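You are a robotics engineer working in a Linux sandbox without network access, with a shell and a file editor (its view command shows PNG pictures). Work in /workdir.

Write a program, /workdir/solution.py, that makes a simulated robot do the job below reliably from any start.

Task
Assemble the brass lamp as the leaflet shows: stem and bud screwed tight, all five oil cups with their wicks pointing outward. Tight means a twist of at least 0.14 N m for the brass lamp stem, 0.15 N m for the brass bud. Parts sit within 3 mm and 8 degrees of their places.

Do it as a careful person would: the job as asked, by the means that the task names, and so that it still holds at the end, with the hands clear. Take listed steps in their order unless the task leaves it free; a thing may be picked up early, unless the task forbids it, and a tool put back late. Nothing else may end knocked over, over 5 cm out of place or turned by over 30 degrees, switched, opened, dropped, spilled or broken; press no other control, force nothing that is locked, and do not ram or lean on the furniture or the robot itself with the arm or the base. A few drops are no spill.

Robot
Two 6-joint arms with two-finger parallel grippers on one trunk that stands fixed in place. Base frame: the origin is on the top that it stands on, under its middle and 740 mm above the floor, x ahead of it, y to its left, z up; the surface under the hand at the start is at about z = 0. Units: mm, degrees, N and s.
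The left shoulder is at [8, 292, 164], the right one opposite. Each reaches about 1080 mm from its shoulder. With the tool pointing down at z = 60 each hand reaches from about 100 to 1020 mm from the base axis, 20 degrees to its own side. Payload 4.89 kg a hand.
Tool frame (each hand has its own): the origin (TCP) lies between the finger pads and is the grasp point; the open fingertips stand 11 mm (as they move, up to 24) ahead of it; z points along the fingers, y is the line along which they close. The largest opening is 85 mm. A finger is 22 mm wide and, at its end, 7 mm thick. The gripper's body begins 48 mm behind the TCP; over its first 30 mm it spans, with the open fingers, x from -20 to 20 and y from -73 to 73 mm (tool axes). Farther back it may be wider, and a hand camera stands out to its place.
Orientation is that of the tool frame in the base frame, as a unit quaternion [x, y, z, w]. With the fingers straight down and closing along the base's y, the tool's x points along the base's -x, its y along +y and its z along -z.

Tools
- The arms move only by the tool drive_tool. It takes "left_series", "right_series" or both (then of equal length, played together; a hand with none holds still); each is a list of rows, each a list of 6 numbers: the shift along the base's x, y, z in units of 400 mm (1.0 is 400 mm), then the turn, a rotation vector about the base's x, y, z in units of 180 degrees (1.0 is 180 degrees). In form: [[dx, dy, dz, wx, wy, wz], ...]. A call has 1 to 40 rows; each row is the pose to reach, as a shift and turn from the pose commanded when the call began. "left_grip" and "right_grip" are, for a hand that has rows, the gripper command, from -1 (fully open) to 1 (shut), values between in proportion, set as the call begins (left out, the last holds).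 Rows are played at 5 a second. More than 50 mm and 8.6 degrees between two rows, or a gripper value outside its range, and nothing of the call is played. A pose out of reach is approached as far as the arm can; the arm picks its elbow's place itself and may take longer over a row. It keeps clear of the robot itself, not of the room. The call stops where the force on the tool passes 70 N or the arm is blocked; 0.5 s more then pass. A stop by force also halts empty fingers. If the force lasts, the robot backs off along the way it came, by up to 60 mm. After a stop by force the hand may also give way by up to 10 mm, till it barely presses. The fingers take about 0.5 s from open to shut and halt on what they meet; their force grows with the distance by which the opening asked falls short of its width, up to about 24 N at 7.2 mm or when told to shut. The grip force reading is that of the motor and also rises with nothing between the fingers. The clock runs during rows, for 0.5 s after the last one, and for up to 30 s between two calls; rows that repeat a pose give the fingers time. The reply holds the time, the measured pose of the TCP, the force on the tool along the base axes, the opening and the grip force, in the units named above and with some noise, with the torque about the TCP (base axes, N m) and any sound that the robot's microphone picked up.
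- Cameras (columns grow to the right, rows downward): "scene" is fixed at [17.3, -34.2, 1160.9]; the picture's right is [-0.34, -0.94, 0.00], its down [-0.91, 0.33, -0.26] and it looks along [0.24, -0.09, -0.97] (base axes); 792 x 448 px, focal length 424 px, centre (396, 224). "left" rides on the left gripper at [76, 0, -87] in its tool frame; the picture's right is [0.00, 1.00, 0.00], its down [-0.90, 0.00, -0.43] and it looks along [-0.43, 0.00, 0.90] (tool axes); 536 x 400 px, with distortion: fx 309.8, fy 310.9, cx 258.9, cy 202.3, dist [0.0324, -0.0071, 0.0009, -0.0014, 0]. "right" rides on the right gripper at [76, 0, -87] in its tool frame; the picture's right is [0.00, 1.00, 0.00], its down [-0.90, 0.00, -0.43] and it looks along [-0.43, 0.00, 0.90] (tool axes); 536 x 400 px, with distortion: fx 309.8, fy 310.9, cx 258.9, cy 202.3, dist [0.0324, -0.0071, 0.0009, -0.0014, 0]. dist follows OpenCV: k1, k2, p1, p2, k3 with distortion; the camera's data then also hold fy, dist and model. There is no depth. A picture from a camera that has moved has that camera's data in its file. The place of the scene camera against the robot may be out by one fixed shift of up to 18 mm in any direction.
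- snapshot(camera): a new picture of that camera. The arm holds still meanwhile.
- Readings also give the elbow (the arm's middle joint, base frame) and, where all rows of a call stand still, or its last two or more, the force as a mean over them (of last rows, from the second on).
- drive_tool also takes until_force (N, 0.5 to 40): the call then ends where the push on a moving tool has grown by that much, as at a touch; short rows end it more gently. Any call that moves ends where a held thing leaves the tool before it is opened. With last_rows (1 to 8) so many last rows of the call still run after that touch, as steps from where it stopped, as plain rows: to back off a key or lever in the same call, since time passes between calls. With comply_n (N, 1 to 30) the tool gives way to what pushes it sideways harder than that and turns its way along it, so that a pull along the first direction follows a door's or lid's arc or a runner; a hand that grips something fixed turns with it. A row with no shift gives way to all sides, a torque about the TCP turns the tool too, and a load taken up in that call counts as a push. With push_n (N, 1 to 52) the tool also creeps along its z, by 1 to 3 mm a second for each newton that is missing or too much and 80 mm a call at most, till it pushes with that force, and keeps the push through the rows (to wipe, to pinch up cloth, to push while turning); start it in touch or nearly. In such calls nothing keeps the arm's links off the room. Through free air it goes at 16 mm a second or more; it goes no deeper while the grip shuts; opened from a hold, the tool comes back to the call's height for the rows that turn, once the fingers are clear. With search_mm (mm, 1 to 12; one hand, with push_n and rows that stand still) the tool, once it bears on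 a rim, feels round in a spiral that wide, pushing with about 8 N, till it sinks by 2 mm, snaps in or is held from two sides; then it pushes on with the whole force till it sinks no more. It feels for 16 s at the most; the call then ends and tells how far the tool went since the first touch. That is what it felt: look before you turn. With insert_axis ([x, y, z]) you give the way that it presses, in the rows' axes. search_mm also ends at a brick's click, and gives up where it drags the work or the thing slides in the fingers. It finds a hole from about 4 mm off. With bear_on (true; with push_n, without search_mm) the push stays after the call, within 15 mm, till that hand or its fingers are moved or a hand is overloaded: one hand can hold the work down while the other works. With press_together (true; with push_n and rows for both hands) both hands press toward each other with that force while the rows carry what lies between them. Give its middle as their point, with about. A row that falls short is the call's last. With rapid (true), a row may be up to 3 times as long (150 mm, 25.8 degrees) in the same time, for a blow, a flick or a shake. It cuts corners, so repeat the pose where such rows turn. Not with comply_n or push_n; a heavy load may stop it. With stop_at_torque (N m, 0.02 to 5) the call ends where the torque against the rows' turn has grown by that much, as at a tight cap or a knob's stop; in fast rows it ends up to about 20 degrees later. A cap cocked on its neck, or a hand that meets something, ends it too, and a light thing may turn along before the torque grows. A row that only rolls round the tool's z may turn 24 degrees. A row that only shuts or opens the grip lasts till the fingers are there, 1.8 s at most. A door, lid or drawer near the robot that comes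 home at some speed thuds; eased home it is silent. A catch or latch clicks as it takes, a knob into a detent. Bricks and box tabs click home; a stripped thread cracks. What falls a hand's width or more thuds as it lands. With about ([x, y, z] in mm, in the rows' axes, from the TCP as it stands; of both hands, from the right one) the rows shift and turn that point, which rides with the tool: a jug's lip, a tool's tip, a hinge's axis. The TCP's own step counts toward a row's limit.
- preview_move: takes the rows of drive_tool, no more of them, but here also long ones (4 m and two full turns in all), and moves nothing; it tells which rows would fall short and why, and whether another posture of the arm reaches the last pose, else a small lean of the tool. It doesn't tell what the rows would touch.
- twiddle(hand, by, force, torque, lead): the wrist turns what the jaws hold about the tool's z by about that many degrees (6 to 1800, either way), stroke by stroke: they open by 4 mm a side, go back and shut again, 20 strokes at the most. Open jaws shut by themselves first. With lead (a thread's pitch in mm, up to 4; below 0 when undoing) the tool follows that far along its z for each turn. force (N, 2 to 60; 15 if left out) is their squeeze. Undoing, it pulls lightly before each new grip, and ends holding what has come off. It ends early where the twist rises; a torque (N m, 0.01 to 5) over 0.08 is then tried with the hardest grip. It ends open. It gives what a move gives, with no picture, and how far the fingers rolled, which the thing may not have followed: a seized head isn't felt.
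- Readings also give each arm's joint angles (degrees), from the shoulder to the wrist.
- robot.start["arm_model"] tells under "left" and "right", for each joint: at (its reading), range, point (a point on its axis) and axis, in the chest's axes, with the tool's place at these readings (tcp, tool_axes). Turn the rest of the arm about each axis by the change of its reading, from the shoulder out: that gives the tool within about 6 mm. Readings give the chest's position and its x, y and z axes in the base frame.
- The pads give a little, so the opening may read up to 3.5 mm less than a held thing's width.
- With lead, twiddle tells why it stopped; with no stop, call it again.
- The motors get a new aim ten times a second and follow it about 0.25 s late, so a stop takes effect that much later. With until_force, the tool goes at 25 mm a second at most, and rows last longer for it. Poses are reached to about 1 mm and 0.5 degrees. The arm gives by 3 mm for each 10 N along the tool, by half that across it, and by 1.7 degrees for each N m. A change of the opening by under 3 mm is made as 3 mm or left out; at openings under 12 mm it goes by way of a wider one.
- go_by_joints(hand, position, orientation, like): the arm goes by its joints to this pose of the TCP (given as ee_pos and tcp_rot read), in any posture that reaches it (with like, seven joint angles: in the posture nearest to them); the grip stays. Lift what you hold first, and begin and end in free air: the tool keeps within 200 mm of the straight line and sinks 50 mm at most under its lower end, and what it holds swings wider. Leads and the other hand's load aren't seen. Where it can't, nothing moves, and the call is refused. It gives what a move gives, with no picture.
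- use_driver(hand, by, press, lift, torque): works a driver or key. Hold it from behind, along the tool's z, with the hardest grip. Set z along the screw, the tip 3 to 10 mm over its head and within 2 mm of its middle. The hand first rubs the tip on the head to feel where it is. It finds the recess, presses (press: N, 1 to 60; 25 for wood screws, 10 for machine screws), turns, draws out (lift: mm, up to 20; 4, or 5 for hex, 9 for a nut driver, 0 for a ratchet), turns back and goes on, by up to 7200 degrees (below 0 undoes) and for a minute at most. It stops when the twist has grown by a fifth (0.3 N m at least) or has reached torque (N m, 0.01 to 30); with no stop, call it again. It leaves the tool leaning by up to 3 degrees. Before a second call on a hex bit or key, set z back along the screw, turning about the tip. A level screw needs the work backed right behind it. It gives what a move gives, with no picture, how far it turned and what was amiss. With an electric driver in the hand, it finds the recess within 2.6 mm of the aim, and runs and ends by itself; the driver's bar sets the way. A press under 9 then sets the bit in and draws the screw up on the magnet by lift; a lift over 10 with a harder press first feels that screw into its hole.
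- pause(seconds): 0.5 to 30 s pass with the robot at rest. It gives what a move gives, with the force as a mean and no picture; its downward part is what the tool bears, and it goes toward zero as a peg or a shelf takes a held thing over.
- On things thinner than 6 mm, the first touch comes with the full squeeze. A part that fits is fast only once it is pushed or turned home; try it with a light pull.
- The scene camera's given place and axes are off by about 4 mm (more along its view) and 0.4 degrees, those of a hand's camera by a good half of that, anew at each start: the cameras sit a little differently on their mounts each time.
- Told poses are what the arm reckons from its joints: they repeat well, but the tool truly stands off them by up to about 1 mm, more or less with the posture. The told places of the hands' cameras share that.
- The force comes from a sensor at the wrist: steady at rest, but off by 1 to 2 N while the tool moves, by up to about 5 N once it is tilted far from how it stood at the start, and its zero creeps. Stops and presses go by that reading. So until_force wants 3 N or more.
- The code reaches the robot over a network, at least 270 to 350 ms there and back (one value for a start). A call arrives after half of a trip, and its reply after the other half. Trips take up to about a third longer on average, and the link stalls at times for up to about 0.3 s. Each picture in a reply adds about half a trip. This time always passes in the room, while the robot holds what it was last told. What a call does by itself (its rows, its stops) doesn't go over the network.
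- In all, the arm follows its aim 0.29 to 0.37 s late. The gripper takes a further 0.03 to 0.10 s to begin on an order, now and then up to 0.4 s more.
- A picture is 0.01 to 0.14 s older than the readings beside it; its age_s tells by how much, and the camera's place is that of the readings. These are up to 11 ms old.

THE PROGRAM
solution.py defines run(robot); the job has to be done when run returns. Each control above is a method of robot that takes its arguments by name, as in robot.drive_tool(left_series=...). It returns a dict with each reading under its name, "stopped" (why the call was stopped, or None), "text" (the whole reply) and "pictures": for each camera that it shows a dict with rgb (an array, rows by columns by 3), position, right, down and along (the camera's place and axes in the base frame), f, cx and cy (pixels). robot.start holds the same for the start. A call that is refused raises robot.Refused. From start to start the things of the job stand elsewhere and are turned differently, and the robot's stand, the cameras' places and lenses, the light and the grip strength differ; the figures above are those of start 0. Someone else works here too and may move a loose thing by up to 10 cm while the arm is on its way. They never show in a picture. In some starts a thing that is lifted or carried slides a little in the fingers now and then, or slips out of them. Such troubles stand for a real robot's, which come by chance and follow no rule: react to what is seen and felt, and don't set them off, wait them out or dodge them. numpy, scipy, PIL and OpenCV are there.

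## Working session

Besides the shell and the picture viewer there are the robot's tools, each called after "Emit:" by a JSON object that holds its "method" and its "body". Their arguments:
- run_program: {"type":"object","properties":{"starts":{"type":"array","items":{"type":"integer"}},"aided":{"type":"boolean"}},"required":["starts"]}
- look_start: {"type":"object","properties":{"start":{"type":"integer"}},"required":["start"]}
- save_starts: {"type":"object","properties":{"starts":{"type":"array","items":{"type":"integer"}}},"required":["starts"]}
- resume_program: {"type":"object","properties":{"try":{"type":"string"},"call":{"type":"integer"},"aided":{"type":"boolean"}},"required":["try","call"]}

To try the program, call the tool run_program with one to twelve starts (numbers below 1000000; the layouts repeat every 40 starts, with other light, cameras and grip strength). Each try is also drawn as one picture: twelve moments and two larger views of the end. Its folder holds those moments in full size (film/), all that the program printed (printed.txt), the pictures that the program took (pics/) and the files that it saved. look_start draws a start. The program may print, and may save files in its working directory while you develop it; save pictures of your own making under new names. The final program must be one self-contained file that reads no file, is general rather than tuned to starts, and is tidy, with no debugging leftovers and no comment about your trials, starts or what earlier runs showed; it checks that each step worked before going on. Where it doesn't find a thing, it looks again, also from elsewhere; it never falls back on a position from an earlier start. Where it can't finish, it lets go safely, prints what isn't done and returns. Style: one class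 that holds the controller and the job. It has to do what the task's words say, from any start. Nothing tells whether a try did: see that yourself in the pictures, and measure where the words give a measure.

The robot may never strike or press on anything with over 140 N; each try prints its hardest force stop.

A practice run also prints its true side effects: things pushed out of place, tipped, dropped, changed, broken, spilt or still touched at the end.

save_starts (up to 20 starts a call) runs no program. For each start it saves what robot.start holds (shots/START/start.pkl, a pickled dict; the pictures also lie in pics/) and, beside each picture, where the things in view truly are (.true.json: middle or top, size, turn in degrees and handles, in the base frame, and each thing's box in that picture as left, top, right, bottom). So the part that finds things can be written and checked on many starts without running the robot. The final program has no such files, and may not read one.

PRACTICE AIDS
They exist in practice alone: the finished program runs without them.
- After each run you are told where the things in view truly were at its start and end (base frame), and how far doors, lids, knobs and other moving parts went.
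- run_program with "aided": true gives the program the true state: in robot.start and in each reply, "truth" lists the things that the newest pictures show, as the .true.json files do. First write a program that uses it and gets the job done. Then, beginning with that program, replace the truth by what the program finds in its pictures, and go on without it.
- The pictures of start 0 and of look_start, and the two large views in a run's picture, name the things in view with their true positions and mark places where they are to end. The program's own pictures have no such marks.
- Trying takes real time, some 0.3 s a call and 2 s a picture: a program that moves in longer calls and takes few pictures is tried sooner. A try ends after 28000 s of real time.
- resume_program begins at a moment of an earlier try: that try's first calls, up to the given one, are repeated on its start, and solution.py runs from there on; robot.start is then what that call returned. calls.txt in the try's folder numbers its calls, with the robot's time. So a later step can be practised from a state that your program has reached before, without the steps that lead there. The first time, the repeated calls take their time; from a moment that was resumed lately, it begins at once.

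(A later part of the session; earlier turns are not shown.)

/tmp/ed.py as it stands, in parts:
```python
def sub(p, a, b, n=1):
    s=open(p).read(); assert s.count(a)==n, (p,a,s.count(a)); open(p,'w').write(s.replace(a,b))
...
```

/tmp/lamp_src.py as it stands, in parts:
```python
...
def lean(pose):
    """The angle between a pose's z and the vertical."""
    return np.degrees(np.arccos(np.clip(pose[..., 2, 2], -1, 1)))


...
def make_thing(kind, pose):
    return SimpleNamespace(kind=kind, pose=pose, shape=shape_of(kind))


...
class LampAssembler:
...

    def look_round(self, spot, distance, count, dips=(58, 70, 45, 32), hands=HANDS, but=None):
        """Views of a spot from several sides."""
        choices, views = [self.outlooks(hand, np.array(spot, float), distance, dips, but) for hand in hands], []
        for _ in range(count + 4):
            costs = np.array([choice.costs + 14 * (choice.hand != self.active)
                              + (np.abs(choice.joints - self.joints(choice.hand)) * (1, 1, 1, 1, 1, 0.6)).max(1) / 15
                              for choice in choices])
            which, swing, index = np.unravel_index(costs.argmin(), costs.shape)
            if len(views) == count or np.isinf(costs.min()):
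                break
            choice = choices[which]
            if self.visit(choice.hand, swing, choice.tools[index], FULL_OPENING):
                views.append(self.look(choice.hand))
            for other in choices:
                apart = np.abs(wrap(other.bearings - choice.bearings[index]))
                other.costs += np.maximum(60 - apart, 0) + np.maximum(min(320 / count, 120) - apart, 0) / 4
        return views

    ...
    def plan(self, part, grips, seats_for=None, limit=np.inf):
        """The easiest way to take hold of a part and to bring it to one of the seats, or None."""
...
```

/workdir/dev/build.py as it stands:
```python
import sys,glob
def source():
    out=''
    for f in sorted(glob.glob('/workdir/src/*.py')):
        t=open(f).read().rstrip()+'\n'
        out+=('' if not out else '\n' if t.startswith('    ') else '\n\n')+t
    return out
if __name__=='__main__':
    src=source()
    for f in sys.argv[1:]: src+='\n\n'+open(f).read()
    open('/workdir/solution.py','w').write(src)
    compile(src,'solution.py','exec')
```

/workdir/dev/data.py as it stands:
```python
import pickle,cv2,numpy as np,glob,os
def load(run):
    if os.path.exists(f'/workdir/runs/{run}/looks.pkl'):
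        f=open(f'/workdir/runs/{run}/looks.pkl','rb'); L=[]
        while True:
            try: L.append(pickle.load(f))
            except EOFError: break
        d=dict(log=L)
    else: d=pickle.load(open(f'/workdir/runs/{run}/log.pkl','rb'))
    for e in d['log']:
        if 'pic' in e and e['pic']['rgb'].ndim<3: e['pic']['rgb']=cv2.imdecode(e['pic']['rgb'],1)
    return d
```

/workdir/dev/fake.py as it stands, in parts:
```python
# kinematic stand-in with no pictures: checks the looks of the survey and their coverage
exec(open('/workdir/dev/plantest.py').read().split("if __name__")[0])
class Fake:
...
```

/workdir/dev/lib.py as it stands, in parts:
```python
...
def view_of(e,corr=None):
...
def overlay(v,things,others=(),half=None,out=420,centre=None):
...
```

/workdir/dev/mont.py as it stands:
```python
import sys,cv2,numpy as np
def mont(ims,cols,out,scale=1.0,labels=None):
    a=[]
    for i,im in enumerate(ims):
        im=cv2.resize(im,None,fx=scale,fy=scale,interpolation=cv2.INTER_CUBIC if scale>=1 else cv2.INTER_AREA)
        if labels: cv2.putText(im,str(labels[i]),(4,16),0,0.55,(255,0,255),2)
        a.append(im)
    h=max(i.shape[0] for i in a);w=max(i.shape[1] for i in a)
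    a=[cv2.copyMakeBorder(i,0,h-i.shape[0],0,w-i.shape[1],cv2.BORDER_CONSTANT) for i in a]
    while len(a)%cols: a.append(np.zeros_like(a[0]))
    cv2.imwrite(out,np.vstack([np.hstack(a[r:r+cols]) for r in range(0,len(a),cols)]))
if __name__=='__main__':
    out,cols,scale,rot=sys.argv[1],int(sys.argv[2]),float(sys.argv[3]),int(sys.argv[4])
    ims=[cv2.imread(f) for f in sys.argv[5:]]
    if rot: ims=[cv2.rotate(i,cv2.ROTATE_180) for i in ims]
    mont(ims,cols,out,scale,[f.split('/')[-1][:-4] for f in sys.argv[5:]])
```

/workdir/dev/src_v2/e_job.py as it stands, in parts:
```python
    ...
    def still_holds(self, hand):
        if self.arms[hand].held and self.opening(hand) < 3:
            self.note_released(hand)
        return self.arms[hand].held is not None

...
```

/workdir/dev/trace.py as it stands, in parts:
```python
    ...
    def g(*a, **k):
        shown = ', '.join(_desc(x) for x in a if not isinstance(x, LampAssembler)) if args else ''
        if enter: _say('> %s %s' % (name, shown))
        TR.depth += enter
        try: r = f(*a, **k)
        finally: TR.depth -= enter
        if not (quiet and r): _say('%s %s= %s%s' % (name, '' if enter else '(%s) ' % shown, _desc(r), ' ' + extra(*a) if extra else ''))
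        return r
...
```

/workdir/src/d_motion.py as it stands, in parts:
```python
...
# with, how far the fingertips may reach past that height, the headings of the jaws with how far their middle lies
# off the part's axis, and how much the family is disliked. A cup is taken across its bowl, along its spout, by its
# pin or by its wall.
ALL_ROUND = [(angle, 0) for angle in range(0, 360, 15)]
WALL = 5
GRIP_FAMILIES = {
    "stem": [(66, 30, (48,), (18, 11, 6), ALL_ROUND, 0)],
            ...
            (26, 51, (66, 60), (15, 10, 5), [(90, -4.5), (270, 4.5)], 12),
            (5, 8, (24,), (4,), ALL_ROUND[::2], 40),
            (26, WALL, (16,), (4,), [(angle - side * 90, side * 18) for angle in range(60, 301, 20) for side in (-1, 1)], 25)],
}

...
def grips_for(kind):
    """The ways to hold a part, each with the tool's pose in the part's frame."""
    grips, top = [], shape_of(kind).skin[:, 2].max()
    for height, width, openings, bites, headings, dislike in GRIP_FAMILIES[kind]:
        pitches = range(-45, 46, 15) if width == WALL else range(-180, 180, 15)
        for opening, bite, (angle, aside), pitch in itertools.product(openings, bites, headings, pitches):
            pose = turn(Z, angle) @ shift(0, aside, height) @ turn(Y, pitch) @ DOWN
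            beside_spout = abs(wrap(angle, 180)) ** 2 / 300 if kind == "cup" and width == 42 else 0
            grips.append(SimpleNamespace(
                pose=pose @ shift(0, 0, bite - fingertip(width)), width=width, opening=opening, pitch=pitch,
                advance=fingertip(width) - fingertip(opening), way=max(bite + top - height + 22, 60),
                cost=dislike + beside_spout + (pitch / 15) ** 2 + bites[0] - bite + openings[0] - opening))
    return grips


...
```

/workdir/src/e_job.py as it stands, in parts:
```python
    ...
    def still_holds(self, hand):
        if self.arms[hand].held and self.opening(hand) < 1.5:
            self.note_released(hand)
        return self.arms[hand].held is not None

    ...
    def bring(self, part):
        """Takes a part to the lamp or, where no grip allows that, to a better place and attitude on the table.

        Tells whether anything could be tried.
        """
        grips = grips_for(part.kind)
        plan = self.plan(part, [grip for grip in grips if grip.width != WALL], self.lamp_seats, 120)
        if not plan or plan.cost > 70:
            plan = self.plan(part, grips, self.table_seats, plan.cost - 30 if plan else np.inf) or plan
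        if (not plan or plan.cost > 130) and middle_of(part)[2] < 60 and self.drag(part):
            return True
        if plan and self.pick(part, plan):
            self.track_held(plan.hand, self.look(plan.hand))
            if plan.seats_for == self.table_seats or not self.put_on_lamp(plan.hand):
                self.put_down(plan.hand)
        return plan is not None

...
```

```bash
cd /workdir && cat src/c_vision.py
```

```text
# ---------------------------------------------------------------- pictures

FAR = 1e4


def camera_pose(picture):
    pose = shift(picture["position"])
    pose[:3, :3] = Rotation.from_matrix(np.stack([picture[axis] for axis in ("right", "down", "along")], 1)).as_matrix()
    return pose


def grown(image, pixels):
    return cv2.dilate(image.astype(np.uint8) if image.dtype == bool else image, np.ones((2 * pixels + 1,) * 2, np.uint8))


def make_view(picture, pose, slack):
    """A picture without lens distortion and colour cast; its camera's pose may be out by the slack."""
    lens = np.array([[picture["f"], 0, picture["cx"]], [0, picture.get("fy", picture["f"]), picture["cy"]], [0, 0, 1]])
    rgb = cv2.undistort(np.asarray(picture["rgb"], np.float32), lens, np.array(picture.get("dist", [0.0] * 5)))
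    rgb = cv2.GaussianBlur(rgb, (0, 0), 0.6) + 4
    greys = rgb[(rgb.min(2) > 0.78 * rgb.max(2)) & (rgb.min(2) > 50) & (rgb.max(2) < 235)]
    glare = (rgb[..., 0] > 245) & (rgb[..., 1] > 235)
    if len(greys):
        rgb /= np.median(greys / greys.mean(1, keepdims=True), 0)
    yellow = (rgb[..., 1] - rgb[..., 2]) / (rgb[..., 0] + 8)
    hidden = np.ones(yellow.shape, np.uint8)
    hidden[9:-9, 12:-12] = 0
    return SimpleNamespace(pose=pose, slack=slack, lens=lens, rgb=rgb, yellow=yellow, hidden=hidden, maps=[],
                           brassy=grown((yellow > 0.33) | glare, 2), nearest=np.full(yellow.shape, FAR, np.float32))


def altered(record, **changes):
    return SimpleNamespace(**{**vars(record), **changes})


def project(view, points):
    """The pixels and the depths of points in a view."""
    local = carry(invert(view.pose), points)
    depth = np.maximum(local[..., 2], 1e-3)
    return np.clip(local[..., :2] / depth[..., None], -9, 9) * np.diag(view.lens)[:2] + view.lens[:2, 2], depth


def pixel_values(image, pixels, outside=0):
    index = np.round(pixels).astype(int)
    within = np.clip(index, 0, np.array(image.shape[1::-1]) - 1)
    return np.where((index == within).all(-1), image[within[..., 1], within[..., 0]], outside)


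def shows(view, points):
    """Which points a view would show, as far as it is known what stands in the way."""
    pixels, depth = project(view, points)
    return (pixel_values(view.hidden, pixels, 1) == 0) & (depth > 30) & (depth < pixel_values(view.nearest, pixels) + 2)


def hide(view, blocks):
    """Marks the pixels behind convex blocks as hidden."""
    mask = np.zeros_like(view.hidden)
    for block in blocks:
        pixels, depth = project(view, block)
        if (depth > 15).sum() > 2:
            cv2.fillConvexPoly(mask, cv2.convexHull(np.round(pixels[depth > 15]).astype(np.int32)), 1)
    view.hidden |= grown(mask, 3)


def depth_map(view, thing):
    """The depth of a thing in squares of some pixels, drawn back by one square, and the squares' size."""
    pixels, depth = project(view, carry(thing.pose, thing.shape.skin))
    square = max(1.3 * thing.shape.step * view.lens[0, 0] / max(depth.min(), 0.5 * np.median(depth), 60), 1)
    size = np.ceil(np.array(view.hidden.shape) / square).astype(int) + 1
    cells = np.round(pixels / square).astype(int)
    within = (cells[:, 0] >= 0) & (cells[:, 0] < size[1]) & (cells[:, 1] >= 0) & (cells[:, 1] < size[0])
    nearest = np.full(size.prod(), FAR, np.float32)
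    np.minimum.at(nearest, cells[within] @ (1, size[1]), depth[within].astype(np.float32))
    return grown(nearest.reshape(size), 1), square


def visible_edges(view, thing):
    """The rows of a thing's edges that show in a view, with a last column that marks those on an outline."""
    edges = thing.shape.edges
    sight = carry(invert(thing.pose), view.pose[:3, 3]) - edges[:, :3]
    first, second = (edges[:, 6:9] * sight).sum(1) > 0, (edges[:, 9:12] * sight).sum(1) > 0
    crease = first & ((edges[:, 6:9] * edges[:, 9:12]).sum(1) < 0.75)
    edges = np.column_stack([edges, first != second])[(first != second) | crease]
    points = carry(thing.pose, edges[:, :3])
    shown = shows(view, points)
    if thing.shape.colour == BRASS:
        (pixels, depth), (nearest, square) = project(view, points), depth_map(view, thing)
        shown &= depth < pixel_values(nearest, pixels / square) + 0.6
    return edges[shown]


def depth_image(view, thing):
    nearest, square = depth_map(view, thing)
    return cv2.warpAffine(nearest, square * np.eye(2, 3), view.hidden.shape[::-1], flags=cv2.INTER_NEAREST)


def screened(view, known, sought=None):
    """A view that knows how deep the known things lie and leaves their brass edges aside, unless the sought one covers them."""
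    view = altered(view, maps=[], nearest=view.nearest.copy(), taken=np.zeros(view.hidden.shape, bool))
    known = [thing for thing in known if shows(view, carry(thing.pose, thing.shape.points[::7])).any()]
    for thing in known:
        nearest = depth_image(view, thing)
        view.nearest = np.minimum(view.nearest, nearest)
        view.taken |= (nearest < FAR) & (thing.shape.colour != WOOD)
    covered = altered(view, nearest=np.minimum(view.nearest, depth_image(view, sought))) if sought else view
    lines = np.zeros_like(view.hidden)
    for thing in known:
        if thing.shape.colour == BRASS:
            edges = visible_edges(covered, thing)
            ends = [project(view, carry(thing.pose, edges[:, :3] + side * edges[:, 3:6]))[0] for side in (-0.5, 0.5)]
            cv2.polylines(lines, np.round(np.stack(ends, 1)).astype(np.int32), False, 1, 3)
    view.hidden = view.hidden | lines
    return view


# ---------------------------------------------------------------- fitting edges

def clearness(contrast, fading):
    """How much an edge counts: most where the yellow fades across it as it should."""
    contrast = np.maximum(contrast - 0.5, 0)
    return contrast / (contrast + 4) * np.clip(0.55 + 8 * fading, 0.15, 1)


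def seek_edges(view, thing, edges, reach):
    """Looks across each of a thing's edges for one in the picture.

    Gives the edges' places, the directions of the search, how far along them the picture's edges lie, how
    clear those are, the edges' lengths as seen and the size of a pixel there.
    """
    points = carry(thing.pose, edges[:, :3])
    along, outward = edges[:, 3:6] @ thing.pose[:3, :3].T, (edges[:, 6:9] + edges[:, 9:12]) @ thing.pose[:3, :3].T
    across = np.cross(along, unit(points - view.pose[:3, 3]))
    lengths = length(across)
    across = unit(across) * np.where((across * outward).sum(1) < 0, -1, 1)[:, None]
    pixels = project(view, points)[0]
    tangent = unit(project(view, points + 0.1 * along)[0] - pixels)
    normal = tangent[:, ::-1] * (1, -1)
    scale = ((project(view, points + 0.1 * across)[0] - pixels) * normal).sum(1) * 10
    normal, scale = normal * np.sign(scale)[:, None], np.maximum(np.abs(scale), 1e-3)
    reach = max(reach, 1.2 / np.median(scale))
    half = int(2 * reach * np.median(scale)) + 5
    steps = np.arange(-half, half + 1) / 2
    grid = (pixels[:, None, None] + steps[:, None, None] * normal[:, None, None]
            + np.array([-1.5, 0, 1.5])[:, None] * tangent[:, None, None]).astype(np.float32)
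    rgb, yellow = (cv2.remap(image, grid.reshape(len(grid), -1, 2), None, cv2.INTER_LINEAR).reshape(*grid.shape[:3], -1)
                   for image in (view.rgb, view.yellow))
    strength = length((rgb[:, 2:] - rgb[:, :-2]).mean(2))
    askew = length(rgb[:, 1:-1, 2] - rgb[:, 1:-1, 0]) / 3
    fading = (yellow[:, :-2] - yellow[:, 2:]).mean((2, 3)) * (np.where(edges[:, 12] == WHITE, -1, 1) * edges[:, 13])[:, None]
    clear = clearness(strength - 1.5 * askew - ndimage.minimum_filter1d(strength, 11), fading)
    before, peak, after = strength[:, :-2], strength[:, 1:-1], strength[:, 2:]
    offsets = (steps[2:-2] + 0.25 * (after - before) / np.maximum(2 * peak - before - after, 1e-3)) / scale[:, None]
    clear = clear[:, 1:-1] * (peak >= before) * (peak > after) * (pixel_values(view.hidden, grid[:, 2:-2, 1], 1) == 0)
    best = np.arange(len(points)), (clear * np.exp(-(offsets / reach) ** 2)).argmax(1)
    offset, clear = np.clip(offsets[best], -2 * reach, 2 * reach), clear[best]
    return SimpleNamespace(points=points, across=across, offset=offset, lengths=lengths,
                           weight=lengths * clear / (1 + (2.5 * offset / reach) ** 2) ** 2 / reach ** 2,
                           agreed=lengths @ (clear * np.exp(-(offset / np.maximum(0.8, 1 / scale)) ** 2)))


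def brass_share(thing, views):
    """How much of a part's outline is filled with brass or its glare."""
    points = carry(thing.pose, thing.shape.points)
    filled = np.hstack([pixel_values(view.brassy, project(view, points[shows(view, points)])[0]) for view in views])
    return (filled.sum() + 1) / (len(filled) + 1)


def small_move(twist, about):
    return shift(about + twist[3:]) @ turn(twist[:3]) @ shift(-about)


FREE = (30, 30, 30, 30, 30, 30)
UPRIGHT = (0.2, 0.2, 30, 30, 30, 30)


def fit(thing, views, doubt=FREE, reaches=(3, 2, 1.5, 1, 1, 1), expected=None, mount=None):
    """The thing moved so that its edges lie on those in the views, with the quality and the evidence of that fit.

    Doubt tells how far its pose may be from the expected one, as three angles and three lengths; mount, if
    given, tells the same of the camera's seat on the hand.
    """
    thing, views = make_thing(thing.kind, thing.pose), [altered(view) for view in views]
    stiffness = np.hstack([doubt, mount or [1e-3] * 6] + [[view.slack] * 3 for view in views]) ** -2.0
    moved = np.zeros(len(stiffness))
    if expected is not None:
        moved[:6] = *rotation_between(expected, thing.pose), *(middle_of(thing) - carry(expected, thing.shape.middle))
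    for count, reach in enumerate(reaches):
        if count % 2 == 0:
            shown = [visible_edges(view, thing) for view in views]
        matrix, vector, agreed, extent = np.diag(stiffness), -stiffness * moved, 0, 1e-6
        for k, (view, edges) in enumerate(zip(views, shown)):
            if len(edges):
                found = seek_edges(view, thing, edges, reach)
                slopes = np.zeros((len(edges), len(moved)))
                slopes[:, :3] = np.radians(np.cross(found.points - middle_of(thing), found.across))
                slopes[:, 3:6], slopes[:, 12 + 3 * k:15 + 3 * k] = found.across, -found.across
                slopes[:, 6:9] = np.radians(np.cross(found.across, found.points - view.pose[:3, 3])) @ view.pose[:3, :3]
                slopes[:, 9:12] = -found.across @ view.pose[:3, :3]
                matrix += slopes.T @ (slopes * found.weight[:, None])
                vector += slopes.T @ (found.weight * found.offset)
                agreed, extent = agreed + found.agreed, extent + found.lengths.sum()
        step = np.linalg.solve(matrix, vector)
        moved += step
        thing.pose = small_move(step[:6], middle_of(thing)) @ thing.pose
        for view, offset in zip(views, step[12:].reshape(-1, 3)):
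            view.pose = shift(offset) @ view.pose @ small_move(step[6:12], np.zeros(3))
    thing.quality = agreed / extent * (brass_share(thing, views) if thing.shape.colour == BRASS else 1)
    thing.evidence = (thing.quality - 0.16) * extent / len(views) - (stiffness * moved ** 2)[:6].sum() / 4
    thing.mount_error, thing.views = small_move(moved[6:12], np.zeros(3)), views
    return thing


# ---------------------------------------------------------------- recognising parts

def all_directions(count):
    height, angle = np.linspace(1, -1, count), np.arange(count) * np.pi * (3 - 5 ** 0.5)
    return np.stack([np.sqrt(1 - height ** 2) * np.cos(angle), np.sqrt(1 - height ** 2) * np.sin(angle), height], 1)


def tipped_to(direction):
    """The shortest turn that takes z into a direction."""
    return turn(unit(np.cross(Z, direction) + 1e-6 * X), np.degrees(np.arccos(np.clip(direction[2], -1, 1))))


SIGHTS, BALL = all_directions(300), all_directions(20)
SAMPLES, CHANCE = 90, 0.3


@functools.cache
def attitudes(kind):
    """The ways a part may lie, each with its middle above the origin and its lowest point at height 0."""
    shape = shape_of(kind)
    counts = {"cup": (160, 20), "bracket": (300, 9), "stem": (600, 1), "bud": (300, 1)}
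    count, spins = counts.get(kind, (1, max(shape.spin // 6, 1)))
    poses = np.array([tipped_to(direction) @ turn(Z, shape.spin * k / spins) @ shift(-shape.middle)
                      for direction in all_directions(count) for k in range(spins)])
    poses[:, 2, 3] = -(poses[:, 2, :3] @ shape.points.T).min(1)
    return poses


@functools.lru_cache(1500)
def aspect(kind, sight):
    """Edges, spread evenly, that show from one of the SIGHTS, each with the length it stands for."""
    thing = make_thing(kind, np.eye(4))
    view = SimpleNamespace(pose=shift(thing.shape.middle + max(220, 2.5 * thing.shape.size) * SIGHTS[sight]) @ tipped_to(-SIGHTS[sight]),
                           lens=np.array([[300.0, 0, 150], [0, 300, 150], [0, 0, 1]]),
                           hidden=np.zeros((300, 300)), nearest=np.full((300, 300), FAR))
    edges = visible_edges(view, thing)
    along = np.cumsum(length(np.cross(edges[:, 3:6], SIGHTS[sight])))
    share = along[-1] / SAMPLES
    return np.column_stack([edges[np.searchsorted(along, (np.arange(SAMPLES) + 0.5) * share)], np.full(SAMPLES, share)])


def edge_maps(view):
    """How clear the edges of a view are: as outlines that face 16 ways, and as creases that face 8 ways."""
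    if not view.maps:
        colour, yellow = (np.stack([cv2.Sobel(image, cv2.CV_32F, *order, scale=1 / 8) for order in ((1, 0), (0, 1))], -1)
                          for image in (view.rgb, view.yellow))
        normals = np.array([level(22.5 * k)[:2] for k in range(8)], np.float32)
        strength = [np.linalg.norm(colour @ normal, axis=-1) for normal in normals]
        contrast = [strength[k] - strength[k - 4] + grown(-strength[k], 2) for k in range(8)]
        for side, k in itertools.product((-1, 1, 0), range(8)):
            clear = np.where(view.hidden, CHANCE, clearness(contrast[k], side * (yellow @ normals[k])))
            view.maps.append(np.round(255 * clear).astype(np.uint8))
    return view.maps


def match(view, kind, poses, shifts, cell):
    """The evidence in a view for each pose of a part under each move in the picture, and the move of each shift."""
    middles = carry(poses, [shape_of(kind).middle])[:, 0]
    sights = np.einsum("hji,hj->hi", poses[:, :3, :3], view.pose[:3, 3] - middles)
    centre, depth = project(view, middles.mean(0))
    pitch = max(cell * view.lens[0, 0] / depth, 1.5)

    def in_cells(pixels):
        return np.clip(np.round((pixels - centre) / pitch), -70, 70).astype(int)

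    moves = in_cells(project(view, middles.mean(0) + shifts)[0])
    low, span = moves.min(0), np.ptp(moves, axis=0) + 1
    side = 140 + span.max()
    entries, weights = [], []
    for first in range(0, len(poses), 500):
        edges = np.array([aspect(kind, sight) for sight in (sights[first:first + 500] @ SIGHTS.T).argmax(1)])
        pixels, ahead, beside = (project(view, carry(poses[first:first + 500], edges[..., :3] + 0.1 * offset))[0]
                                 for offset in (0, edges[..., 3:6], edges[..., 6:9] + edges[..., 9:12]))
        normal = (ahead - pixels)[..., ::-1] * (1, -1)
        normal *= np.where((((beside - pixels) * normal).sum(-1) > 0) == (edges[..., 12] != WHITE), 1, -1)[..., None]
        facing = np.round(np.arctan2(normal[..., 1], normal[..., 0]) * 8 / np.pi).astype(int) % 16
        facing = np.where(edges[..., 13] > 0, facing, 16 + facing % 8)
        entries.append(facing * side ** 2 + (in_cells(pixels) + 70) @ (1, side))
        weights.append(edges[..., 14].astype(np.float32))
    used, column = np.unique(np.vstack(entries), return_inverse=True)
    picks = sparse.csc_matrix((np.vstack(weights).ravel(), (np.arange(column.size) // SAMPLES, column.ravel())))
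    to_picture = np.column_stack([pitch * np.eye(2), centre + (low - 70) * pitch])
    unblocked = view.nearest > depth - shape_of(kind).size

    def on_lattice(image):
        return cv2.warpAffine(image, to_picture, (side, side), flags=cv2.INTER_NEAREST | cv2.WARP_INVERSE_MAP)

    lattice = sum(np.float32([on_lattice(grown(image, int(blur * pitch))) for image in edge_maps(view)]) for blur in (0.55, 1.1))
    lattice = (lattice / 510 - CHANCE) * on_lattice(unblocked.astype(np.uint8))
    windows = np.lib.stride_tricks.sliding_window_view(lattice, span[::-1], (1, 2))
    scores = 0
    for first in range(0, len(used), 3000):
        patches = windows[np.unravel_index(used[first:first + 3000], (len(lattice), side, side))]
        scores += picks[:, first:first + 3000] @ patches.reshape(len(patches), -1)
    return scores, (moves - low) @ (1, span[0])


def search(kind, views, poses, shifts, cell, tries, doubt=FREE, expected=None):
    """The best fit that comes of the most promising among the poses and shifts."""
    shape = shape_of(kind)
    matches = [match(view, kind, poses, shifts, cell) for view in views]
    poses, best = poses.copy(), np.zeros(len(poses))
    for rows in np.array_split(np.arange(len(poses)), len(poses) // 200 + 1):
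        scores = sum(table[rows][:, moves] for table, moves in matches)
        poses[rows, :3, 3] += shifts[scores.argmax(1)]
        best[rows] = scores.max(1)
    poses = poses[np.argsort(-best)]
    marks = carry(poses, [shape.middle + 25 * offset for offset in (Z, -Z, X * (shape.spin > 0))])
    fits = [] if expected is None else [fit(make_thing(kind, expected), views, doubt)]
    while len(fits) < tries and len(poses):
        fits.append(fit(make_thing(kind, poses[0]), views, doubt, cell * np.array([1.6, 1.3, 1, 0.8, 0.6, 0.5]), expected))
        apart = length(marks - marks[0]).max(1) > 3 * cell
        poses, marks = poses[apart], marks[apart]
    fits.sort(key=lambda thing: -thing.evidence)
    fits += [fit(thing, views, doubt, expected=expected) for thing in fits[:1 + tries // 4]]
    return max(fits, key=lambda thing: thing.evidence)


def recognise(kind, views, spot, span, floors, guess=None):
    """The best fit of a part that lies anyhow within a span of a spot, with its lowest point between two heights."""
    cell = max(shape_of(kind).size / 16, 2.0)
    sideways, half = np.arange(-span, span + cell / 2, cell), np.ptp(floors) / 2
    shifts = grid(sideways, sideways, np.linspace(-half, half, int(half / cell * 1.4) + 2))
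    best = search(kind, views, shift(spot[:2], np.mean(floors)) @ attitudes(kind), shifts, cell, 10)
    if guess:
        best = max(best, fit(guess, views, FREE, (6, 5, 4, 3, 2, 1.5, 1, 1, 1)), key=lambda thing: thing.evidence)
    if lean(best.pose) < 4:
        standing = invert(tipped_to(best.pose[:3, 2])) @ shift(-middle_of(best)) @ best.pose
        standing = fit(make_thing(kind, shift(middle_of(best)) @ standing), views, UPRIGHT, (1.5, 1, 1, 1))
        if standing.evidence > 0.85 * best.evidence:
            return standing
    return best


def find_lamp(kind, views, spot, span):
    """The best fit of the lamp, standing on the table within a span of a spot."""
    sideways = np.arange(-span, span + 1, 5)
    return search(kind, views, shift(spot[:2], 0) @ attitudes(kind), grid(sideways, sideways, [0]), 5, 3, (0.1, 0.1, 30, 30, 30, 0.5))


def track(thing, views, doubt, tries=6):
    """The best fit of a part that is about where it was; doubt is three angles and three lengths."""
    twists = np.random.default_rng(0).normal(size=(200 * tries, 6)) * doubt * np.linspace(0, 1.3, 200 * tries)[:, None] ** 0.5
    poses = np.array([small_move(twist, middle_of(thing)) @ thing.pose for twist in twists])
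    cell = max(thing.shape.size / 30, 1.5)
    shifts = grid(*[np.array([-2, -1, 0, 1, 2]) * min(cell, spread / 2) for spread in doubt[3:]])
    return search(thing.kind, views, poses, shifts, cell, tries, doubt, thing.pose)


# ---------------------------------------------------------------- looking the table over

def find_flat(kind, views, count):
    """The boards or the leaflet: where their outline runs between their own colour and another."""
    if kind == "board":
        images = [np.clip(1.5 - np.abs(view.yellow - WOOD) / 0.08, 0, 1) for view in views]
        frame, sizes, yaws = shift(0, 0, BOARD_TOP), BOARD_SIZE, np.arange(0, 180, 7.5)
    else:
        images = [np.where(view.yellow < 0.1, 2.5 * np.log(view.rgb[..., 2] + 10), np.nan) for view in views]
        frame, sizes, yaws = LEAFLET_FACE, LEAFLET_SIZE, np.arange(-30, 31, 5)
    images = [np.where(view.hidden, np.nan, image) for view, image in zip(views, images)]
    square = resample([(1, -1), (1, 1), (-1, 1), (-1, -1), (1, -1)], 0.3)[:-1]
    rings = carry(frame, np.insert([square * (np.array(sizes) / 2 + margin) for margin in (-16, 16)], 2, 0, axis=2))
    places, scores, found = grid(np.arange(100, 700, 20), np.arange(-640, 650, 20), [0]), [], []
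    for yaw in yaws:
        points = carry(turn(Z, yaw), rings)[:, None] + places[:, None]
        steps = np.array([np.subtract(*pixel_values(image, project(view, points)[0], np.nan))
                          for view, image in zip(views, images)])
        scores.append((np.nansum(np.clip(steps, -1, 1), 0) / (np.isfinite(steps).sum(0) + 0.5)).mean(1))
    scores = np.array(scores)
    while len(found) < count and scores.max() > 0.2:
        row, column = np.unravel_index(scores.argmax(), scores.shape)
        rough = make_thing(kind, shift(places[column]) @ turn(Z, yaws[row]))
        flat = fit(rough, views, (0.1, 0.1, 9, 30, 30, 0.3), (20, 20, 14, 14, 9, 9, 5, 5, 3, 3))
        found.append(make_thing(kind, flat.pose))
        scores[:, length(places - places[column]) < 220] = 0
    return found


def brass_spots(views, axes):
    """The places in a grid where several views show brass that nothing known explains, largest first."""
    cells, yes, no = grid(*axes), 0, 0
    for view in views:
        pixels = project(view, cells)[0]
        seen = shows(view, cells) & (pixel_values(grown(view.taken, 5), pixels) == 0)
        yes = yes + (seen & (pixel_values(grown(view.yellow > 0.36, 1), pixels) > 0))
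        no = no + (seen & (pixel_values(view.brassy, pixels) == 0))
    filled = ((yes >= 2) & (no <= yes / 4)).reshape(*map(len, axes))
    labels, count = ndimage.label(ndimage.binary_dilation(filled, np.ones((3, 3, 7))))
    spots = [cells[filled.ravel()][labels[filled] == label] for label in range(1, count + 1)]
    return [points.mean(0) for points in sorted(spots, key=len, reverse=True) if len(points) >= 5]


def best_views(views, spot):
    """Up to three views that show a spot well, from sides that differ."""
    probe, chosen = spot + 20 * BALL + 10 * Z, []
    rated = [(shows(view, probe).mean(), view.pose[:3, 3] - spot, view) for view in views]
    rated = [[share / length(sight), unit(sight), view] for share, sight, view in rated if share > 0.5]
    while rated and len(chosen) < 3:
        _, sight, view = rated.pop(int(np.argmax([entry[0] for entry in rated])))
        chosen.append(view)
        for entry in rated:
            entry[0] *= min(length(entry[1] - sight) + 0.3, 1)
    return chosen
```

```bash
cd /workdir && cat dev/w1.py dev/trace.py dev/plantest.py dev/lib.py dev/brief.py /tmp/ed.py /tmp/t15.py; ls runs | tail -30; df -h /workdir | tail -1
```

```text
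def _assemble(self):
    for hand in HANDS:
        self.slide(hand, shift(0, 0, max(400 - self.tool(hand)[2, 3], 0)) @ self.tool(hand), 45)
    self.survey((72, 60))
    for part in [p for p in self.loose if p.kind == 'cup' and lean(p.pose) > 20][:3]:
        self.forget(part); self.loose.insert(0, part)
        part = self.find('cup')
        plan = self.plan(part, [g for g in grips_for('cup') if g.width == WALL], self.table_seats)
        if plan and self.pick(part, plan):
            self.track_held(plan.hand, self.look(plan.hand))
            self.put_down(plan.hand)
            self.find('cup')
        elif not plan and self.drag(part):
            pass
LampAssembler.assemble = _assemble
import pickle, time, resource, traceback
np.set_printoptions(precision=1, suppress=True, linewidth=200)
TR = SimpleNamespace(file=None, depth=0, c=None, truth=[], log=[], drop=None)
def _desc(x):
    if isinstance(x, SimpleNamespace):
        if hasattr(x, 'shape') and hasattr(x, 'kind'):
            k = x.kind if isinstance(x.kind, str) else 'lamp%d' % len(x.kind)
            return '%s%s lean %.1f yaw %.1f' % (k, x.pose[:3, 3], lean(x.pose), heading(x.pose[:3, 0])) + (' q %.2f e %.0f' % (x.quality, x.evidence) if hasattr(x, 'quality') else '') + _vs(x)
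        if hasattr(x, 'grip'): return 'plan(%s sw%d cost %.0f pitch %d w%d op%d %s)' % (x.hand, x.swing, x.cost, x.grip.pitch, x.grip.width, x.grip.opening, getattr(x.seats_for, '__name__', ''))
        if hasattr(x, 'aside'): return 'socket %d aside %.1f above %.1f turned %.1f' % (x.socket, x.aside, x.above, x.turned)
        if hasattr(x, 'lens'): return 'view'
    if isinstance(x, np.ndarray): return 'pose%s tilt %.0f' % (x[:3, 3], lean(x @ DOWN)) if x.shape == (4, 4) else str(x)
    if isinstance(x, list): return '[%d]' % len(x)
    if isinstance(x, float): return '%.1f' % x
    if isinstance(x, tuple) and x and isinstance(x[0], tuple): return 'lamp%d' % len(x)
    if isinstance(x, tuple): return '(' + ','.join(map(_desc, x)) + ')'
    return getattr(x, '__name__', str(x))
def _vs(x):
    k = x.kind if isinstance(x.kind, str) else 'foot'
    c = [t for t in TR.truth if t['name'].endswith(k) and 'foot_top_z' in t]
    if not c or k in ('leaflet', 'board') or x.pose[2, 2] < -0.5 and length(x.pose[:2, 3]) < 60: return ''
    t = min(c, key=lambda t: length(np.subtract(t['centre'], middle_of(x))))
    if t['tilt'] > 8: return ' <truth %s tilt %d>' % (t['centre'], t['tilt'])
    p = shift(t['centre'][0], t['centre'][1], t['foot_top_z'][0]) @ turn(Z, t['yaw']-90) @ shift({'cup': -4.5, 'bracket': -6.4}.get(k, 0), 0, 0)
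    return ' <err %s%s>' % (x.pose[:3, 3]-p[:3, 3], ' %.0f' % wrap(heading(x.pose[:3, 0])-heading(p[:3, 0]), x.shape.spin) if k in SPINS else '')
def _say(text):
    TR.file.write('%4.0f %4.0f %s%s\n' % (TR.c.reading['time'] if TR.c else 0, time.process_time(), ' '*TR.depth, text)); TR.file.flush()
def _wrap(owner, name, enter=False, args=True, quiet=False, extra=None):
    f = owner[name] if isinstance(owner, dict) else getattr(owner, name)
    @functools.wraps(f)
    def g(*a, **k):
        shown = ', '.join(_desc(x) for x in a if not isinstance(x, LampAssembler)) if args else ''
        if enter: _say('> %s %s' % (name, shown))
        TR.depth += enter
        try: r = f(*a, **k)
        finally: TR.depth -= enter
        if not (quiet and r): _say('%s %s= %s%s' % (name, '' if enter else '(%s) ' % shown, _desc(r), ' ' + extra(*a) if extra else ''))
        return r
    if isinstance(owner, dict): owner[name] = g
    else: setattr(owner, name, g)
def _state(c, hand, *_):
    r = c.reading
    return '| %s F %s op %.1f %s' % (r[hand+'_ee_pos'], r[hand+'_contact_force'], c.opening(hand), (r['stopped'] or '')[-50:]) + ''.join(' ' + l for l in r['text'].split('\n') if 'sound' in l or 'heard' in l or 'rolled' in l)
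for _n in ('survey', 'track_held', 'calibrate', 'find', 'examine', 'bring', 'pick', 'put_on_lamp', 'put_down', 'screw', 'mount', 'inspect', 'take_stock', 'look_about', 'insert', 'reach_for', 'drag'):
    if hasattr(LampAssembler, _n): _wrap(LampAssembler, _n, enter=True)
for _n in ('plan', 'misfit', 'sight_seat', 'choose_seat'): _wrap(LampAssembler, _n, args=False)
for _n in ('twiddle', 'set_jaws'): _wrap(LampAssembler, _n, extra=_state)
for _n in ('play', 'travel'): _wrap(LampAssembler, _n, quiet=True, extra=_state)
_wrap(LampAssembler, 'route', quiet=True)
for _n in ('recognise', 'track', 'find_lamp'): _wrap(globals(), _n, args=False)
_look, _init, _fit = LampAssembler.look, LampAssembler.__init__, fit
def fit(*a, **k):
    r = _fit(*a, **k)
    if sys._getframe(1).f_code.co_name in ('reach_for', 'calibrate', 'find_flat', 'track_held'): _say('fit = ' + _desc(r) + (' mount %s %s' % (r.mount_error[:3, 3], rotation_between(np.eye(4), r.mount_error)*10) if len(a) > 5 else ''))
    return r
import sys
class _Robot:
    def __init__(s, robot): s.r = robot
    def __getattr__(s, n): return getattr(s.r, n)
    def snapshot(s, **k):
        r = s.r.snapshot(**k); TR.truth = r.get('truth', []); TR.last = r['pictures'][k['camera']]; return r
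def _look2(c, hand):
    v = _look(c, hand); p = dict(TR.last); p['rgb'] = cv2.imencode('.png', p['rgb'])[1]; arm = c.arms[hand]
    bare = lambda t: t and (t.kind, t.pose)
    pickle.dump(dict(cam=hand, tag=sys._getframe(1).f_code.co_name, pic=p, truth=TR.truth, reading={k: x for k, x in c.reading.items() if k not in ('truth', 'pictures')}, mount=arm.mount, corr=arm.correction, slack=arm.slack,
                     lamp=bare(c.lamp), loose=[bare(t) for t in c.loose], scenery=[bare(t) for t in c.scenery], held=bare(arm.held)), TR.pics); TR.pics.flush()
    _say('look #%d %s %s' % (TR.count, hand, _desc(v.tool))); TR.count += 1
    return v
def _init2(c, robot):
    TR.file, TR.pics, TR.count = open('trace.txt', 'w'), open('looks.pkl', 'wb'), 0
    _init(c, _Robot(robot)); TR.c = c
LampAssembler.look, LampAssembler.__init__ = _look2, _init2
_run = run
def run(robot):
    try: _run(robot)
    except Exception: _say(traceback.format_exc()); raise
    finally: print('cpu %.0f s, %.0f MB, %d looks' % (time.process_time(), resource.getrusage(0).ru_maxrss/1e3, TR.count))
exec(open('/workdir/dev/lib.py').read())
import resource
LAY=pickle.load(open('/workdir/dev/layouts.pkl','rb'))
rng=np.random.default_rng(int(sys.argv[2]) if len(sys.argv)>2 else 0)
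def world(s):
    st=pickle.load(open(f'/workdir/shots/{s}/start.pkl','rb'))
    c=LampAssembler(SimpleNamespace(start=st))
    T=[(t,from_truth(t)) for t in LAY[s]]
    c.scenery=[u for t,u in T if u.kind in('board','leaflet')]
    c.lamp=[u for t,u in T if isinstance(u.kind,tuple)][0]
    for t,u in T:
        if u.kind=='cup' and t['tilt']>5:
            for _ in range(200):
                P=turn(Z,rng.uniform(0,360))@turn(Y,47)@turn(Z,rng.uniform(0,360))@shift(0,0,-14.6)
                P[2,3]-=carry(P,u.shape.points)[:,2].min(); u.pose=shift(t['centre'][:2],0)@P
                if min(thing_distance(b,carry(u.pose,u.shape.points)).min() for b in c.scenery)>0: break
    c.loose=[u for t,u in T if u.kind in PARTS]
    return c
if __name__=='__main__':
  W={s:world(s) for s in eval(sys.argv[1])}; out={s:[] for s in W}
  for step,kind in enumerate(PARTS):
    for s,c in W.items():
        parts=sorted([p for p in c.loose if p.kind==kind],key=lambda p:length(middle_of(p)-c.lamp.pose[:3,3]))
        if not parts: continue
        p=parts[0]; t0=time.time(); G=grips_for(kind); pl=c.plan(p,[g for g in G if g.width!=WALL],c.lamp_seats,120); note=''
        if not pl or pl.cost>70:
            note=' DIRECT %s'%(pl and round(pl.cost)); pl=c.plan(p,G,c.table_seats,pl.cost-30 if pl else np.inf) or pl
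        dt=time.time()-t0
        if not pl: print(s,kind,np.round(middle_of(p)),'lean %.0f'%lean(p.pose),'NO PLAN',note,'%.1fs'%dt,flush=True)
        elif pl.cost>60 or note: print(s,kind,np.round(middle_of(p)),'lean %.0f'%lean(p.pose),pl.hand,'sw',pl.swing,'cost %.0f pitch %d tilt %.0f w %d op %d'%(pl.cost,pl.grip.pitch,lean(p.pose@pl.grip.pose@DOWN),pl.grip.width,pl.grip.opening),pl.seats_for.__name__,note,'%.1fs'%dt,flush=True)
        c.loose=[q for q in c.loose if q is not p]
        c.lamp=make_thing(c.lamp.kind+((kind,max(step-3,0)),),shift(c.lamp.pose[:3,3])@turn(Z,180))
        if pl: c.active=pl.hand
  print(resource.getrusage(0).ru_maxrss/1e3,'MB')
import os; os.environ['OMP_NUM_THREADS']=os.environ['OPENBLAS_NUM_THREADS']='1'
import sys,glob,time,pickle
sys.path.insert(0,'/workdir/dev')
import build; open('/tmp/lamp_src.py','w').write(build.source()); exec(compile(build.source(),'/tmp/lamp_src.py','exec'))
from data import load
from mont import mont
exec(open('/workdir/dev/truth.py').read().split('class Dev')[0])
np.set_printoptions(precision=2,suppress=True,linewidth=170)
def tool_of(e):
    r=e['reading'];h=e['cam']; p=shift(r[h+'_ee_pos']); p[:3,:3]=Rotation.from_quat(r[h+'_tcp_rot']).as_matrix(); return p
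ARMS={h:SimpleNamespace(side=-np.sign(y),base=np.array([60.1,y,163.9])) for h,y in(('left',420),('right',-420))}
def view_of(e,corr=None):
    v=make_view(e['pic'],camera_pose(e['pic'])@(np.eye(4) if corr is None else corr),3 if corr is None else 0.5); v.raw=e['pic']['rgb']
    tool=camera_pose(e['pic'])@invert(e['mount']); v.tool=tool
    links=list(MAST)
    for h in HANDS:
        l=arm_links(arm_points(ARMS[h],np.delete(e['reading'][h+'_joint angles'],2)))
        links+=l[:6] if h==e['cam'] else l
    hide(v,[carry(tool,b) for b in finger_blocks(e['reading'][e['cam']+'_opening'])]+[np.vstack([a+r*BALL,b+r*BALL]) for a,b,r in links])
    return v
def truths(e,kind): return [from_truth(t) for t in e['truth'] if t['name'].endswith(kind) and 'foot_top_z' in t]
def overlay(v,things,others=(),half=None,out=420,centre=None):
    c,d=project(v,middle_of(things[0]) if centre is None else centre)
    half=half or things[0].shape.size*1.15
    s=out/2/(half*v.lens[0,0]/d)
    M=np.array([[s,0,out/2-s*c[0]],[0,s,out/2-s*c[1]]])
    im=cv2.warpAffine(np.clip(v.rgb[...,::-1],0,255).astype(np.uint8),M,(out,out),flags=cv2.INTER_CUBIC)
    hid=cv2.warpAffine(v.hidden,M,(out,out)); im[hid>0]=im[hid>0]*0.7+np.array([60,0,0])
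    for t in things:
        E=visible_edges(v,t); o=E[:,-1]
        p=project(v,carry(t.pose,E[:,:3]))[0]*s+M[:,2]
        for q,k in zip(p,o): cv2.circle(im,tuple(np.round(q*16).astype(int)),16,(255,0,0) if k else (0,0,255),-1,cv2.LINE_AA,4)
    return im
def pose_str(t): return 'xyz %s lean %.1f yaw %.1f q %.2f'%(np.round(t.pose[:3,3],1),lean(t.pose),heading(t.pose[:3,0]),getattr(t,'quality',-1))
def rectify(v,origin,right,ur,vr,s=12,grid=5,up=Z):
    u=np.arange(ur[0],ur[1],1/s); w=np.arange(vr[1],vr[0],-1/s)
    P=np.asarray(origin,float)+u[None,:,None]*right+w[:,None,None]*up
    px=project(v,P)[0].astype(np.float32)
    im=cv2.remap(np.clip(v.rgb[...,::-1],0,255).astype(np.uint8),px,None,cv2.INTER_CUBIC)
    for a in range(int(np.ceil(ur[0]/grid))*grid,int(ur[1])+1,grid):
        x=int((a-ur[0])*s); cv2.putText(im,str(a),(x-6,12),0,0.4,(200,0,0),1)
        for b in range(int(np.ceil(vr[0]/grid))*grid,int(vr[1])+1,grid):
            y=int((vr[1]-b)*s); cv2.circle(im,(x,y),1,(255,0,0),-1)
    for b in range(int(np.ceil(vr[0]/grid))*grid,int(vr[1])+1,grid): cv2.putText(im,str(b),(0,int((vr[1]-b)*s)+4),0,0.4,(200,0,0),1)
    return im
def state_of(e):
    """An assembler with the state logged at a look."""
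    c=LampAssembler.__new__(LampAssembler); c.reading=e['reading']; c.active=e["cam"]; c.swing=0
    mk=lambda t: t and make_thing(*t)
    c.lamp=mk(e['lamp']); c.loose=[mk(t) for t in e['loose']]; c.scenery=[mk(t) for t in e['scenery']]
    c.arms={h:altered(ARMS[h],mishaps=[],grip=None,gripped=mk(e["held"]) if h==e["cam"] else None,held=mk(e["held"]) if h==e["cam"] else None,correction=e['corr'],slack=e['slack'],mount=e['mount']) for h in HANDS}
    return c
import sys,re
f=sys.argv[1]; a=float(sys.argv[2]) if len(sys.argv)>2 else 0; b=float(sys.argv[3]) if len(sys.argv)>3 else 1e9
if not f.endswith('.txt'): f='/workdir/runs/%s/trace.txt'%f
skip=re.compile(r"look #|recognise|track \(|find_lamp|> (find|examine|bring|pick|reach_for|insert|put_on|take_stock|screw|mount|put_down|calib|survey)|take_stock =|bring =| find =|set_jaws|choose_seat \(\) = pose|sight_seat \(\) = pose|reach_for = True|pick = True|fit =|route \(|put_on_lamp = True|twiddle .*False|put_down =|track_held (left|right)|track_held = True|misfit: socket . aside [0-9]{2}|misfit \(\) = socket . aside [0-9]{2}|mount = True|calibrate = True|survey = True")
out=[];touch=[];fails=0
for l in open(f):
    w=l.split()
    try: t=float(w[0])
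    except: print(l.rstrip()[:150]); continue
    if not a<=t<=b or skip.search(l): continue
    if w[2]=='play' and 'row\'s line' in l:
        touch.append(re.search(r'\| \[.*?, .*?, (.*?)\]',l).group(1)); continue
    if w[2] in('play','travel'):
        fails+=1
        if fails>2: continue
    elif fails:
        if fails>2: print('   ... %d failed moves'%fails)
        fails=0
    s=' '.join([w[0]]+w[2:]).replace('[ ','[').replace(' () =',':').replace('lean ','L').replace(' yaw ',' Y')
    if touch: s+='  touch '+' '.join(touch[:6])+(' ..%d'%len(touch) if len(touch)>6 else ''); touch=[]
    if w[2]=='twiddle': s='%s twiddle %s'%(w[0],w[-1])
    print(s[:130])
def sub(p, a, b, n=1):
    s=open(p).read(); assert s.count(a)==n, (p,a,s.count(a)); open(p,'w').write(s.replace(a,b))
def between(p, a, b, new):
    s=open(p).read(); i=s.index(a); j=s.index(b,i); open(p,'w').write(s[:i]+new+s[j:])
G,S,V,M,J=['/workdir/src/'+f for f in ('a_geometry.py','b_shapes.py','c_vision.py','d_motion.py','e_job.py')]
exec(open('/workdir/dev/lib.py').read())
for run,t in (('020_start8',869),('020_start8',1133),('020_start15',595),('020_start22',828),('020_start28',807),('020_start9',602)):
    L=load(run)['log']; i=[k for k,e in enumerate(L) if e['reading']['time']>t+1][0]
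    c=state_of(L[i]); p=c.loose[0]; c.arms[L[i]['cam']].held=None
    for G in (grips_for('cup'),[g for g in grips_for('cup') if g.width==WALL]):
        t0=time.time(); pl=c.plan(p,G,c.table_seats)
        print(run,pose_str(p),pl and (pl.hand,int(pl.swing),round(pl.cost),pl.grip.width,pl.grip.pitch,np.round(pl.grip.pose[:3,3]),'tilt %.0f'%lean(p.pose@pl.grip.pose@DOWN)),'%.1fs'%(time.time()-t0))
012_start17
012_start2
012_start8
013_start28
013_start9
014_start28
015_start28
016_start28
017_start9
018_start22
018_start28
018_start3
018_start9
019_start22
019_start28
019_start3
019_start9
020_start15
020_start22
020_start24
020_start28
020_start8
020_start9
021_start15
021_start17
021_start2
021_start20
021_start38
021_start7
021_start8
/dev/vda        252G  2.7G   79G   4% /
```

```bash
cd /workdir && cat > /tmp/e30.py <<'EOF'
exec(open('/tmp/ed.py').read())
sub(M,'''# off the part's axis, and how much the family is disliked. A cup is taken across its bowl, along its spout, by its
# pin or by its wall.
ALL_ROUND = [(angle, 0) for angle in range(0, 360, 15)]
WALL = 5
''','''# off the part's axis, and how much the family is disliked. A cup is taken across its bowl, along its spout or by its pin.
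ALL_ROUND = [(angle, 0) for angle in range(0, 360, 15)]
''')
sub(M,'''            (5, 8, (24,), (4,), ALL_ROUND[::2], 40),
            (26, WALL, (16,), (4,), [(angle - side * 90, side * 18) for angle in range(60, 301, 20) for side in (-1, 1)], 25)],
''','''            (5, 8, (24,), (4,), ALL_ROUND[::2], 40)],
''')
sub(M,'''        pitches = range(-45, 46, 15) if width == WALL else range(-180, 180, 15)
        for opening, bite, (angle, aside), pitch in itertools.product(openings, bites, headings, pitches):
''','''        for opening, bite, (angle, aside), pitch in itertools.product(openings, bites, headings, range(-180, 180, 15)):
''')
sub(J,'''self.plan(part, [grip for grip in grips if grip.width != WALL], self.lamp_seats, 120)''','''self.plan(part, grips, self.lamp_seats, 120)''')
sub(J,'self.opening(hand) < 1.5','self.opening(hand) < 3')
sub('/workdir/dev/plantest.py','[g for g in G if g.width!=WALL]','G')
EOF
python3 /tmp/e30.py && grep -n WALL src/*.py dev/*.py; python3 dev/brief.py 021_start17 | head -70; ls runs/021_start8 runs/021_start8/film
```

```text
dev/old_shapes.py:4:CUP_RADIUS, CUP_RIM, CUP_WALL, SPOUT_TIP = 21.0, 29.5, 19.5, 30.0
dev/old_shapes.py:17:    "cup": [(0, 0), (3, 0), (3.9, 1), (3.9, 11), (8.5, 11), (17, 14.3), (CUP_RADIUS, CUP_WALL), (CUP_RADIUS, CUP_RIM),
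dev/w1.py:8:        plan = self.plan(part, [g for g in grips_for('cup') if g.width == WALL], self.table_seats)
68 calibrate = None
93 calibrate = None
136 examine = cup[173.7 -358.4 1.4] L48.3 Y98.1 <truth [159.0, -355.0, 9.0] tilt 47>
136 plan: plan(left sw1 cost 148 pitch -30 w5 op16 table_seats)
154 reach_for = False
154 pick = False
186 examine = cup[176.6 -256.3 1.7] L47.4 Y-163.4 <truth [162.0, -258.0, 9.0] tilt 47>
186 plan: plan(right sw0 cost 54 pitch 30 w5 op16 table_seats)
211 reach_for = False  touch 47.8
211 pick = False
221 examine = cup[325.1 -164.3 2.2] L47.9 Y141.9 <truth [321.0, -150.0, 9.0] tilt 47>
221 plan: plan(right sw0 cost 32 pitch -30 w5 op16 table_seats)
234 reach_for = False  touch 46.1
234 pick = False
234 choose_seat: None
runs/021_start8:
calls.txt
film
film.png
looks.pkl
pics
printed.txt
solution.py
trace.txt

runs/021_start8/film:
00_0s.png
01_13s.png
02_24s.png
03_39s.png
04_56s.png
05_76s.png
06_89s.png
07_137s.png
08_157s.png
09_177s.png
10_199s.png
11_211s.png
```

```bash
cd /workdir && cat > /tmp/t20.py <<'EOF'
exec(open('/workdir/dev/lib.py').read())
ims=[]
for run in ('021_start8','021_start15','021_start20','021_start17','021_start38','021_start2','021_start7'):
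    L=load(run)['log']
    idx=[k for k,e in enumerate(L) if e['tag']=='look_round' and e['loose'] and e['loose'][0][0]=='cup' and lean(e['loose'][0][1])>20]
    for k in idx[:2]:
        e=L[k]; v=view_of(e,e['corr']); t=make_thing(*e['loose'][0])
        im=overlay(v,[t],half=90,out=330); cv2.putText(im,'%s #%d'%(run[4:],k),(5,20),0,0.6,(0,0,255),2); ims.append(im)
while len(ims)%4: ims.append(0*ims[0])
cv2.imwrite('/tmp/m.png',np.vstack([np.hstack(ims[i:i+4]) for i in range(0,len(ims),4)]))
EOF
python3 /tmp/t20.py
```

```text
(no output)
```

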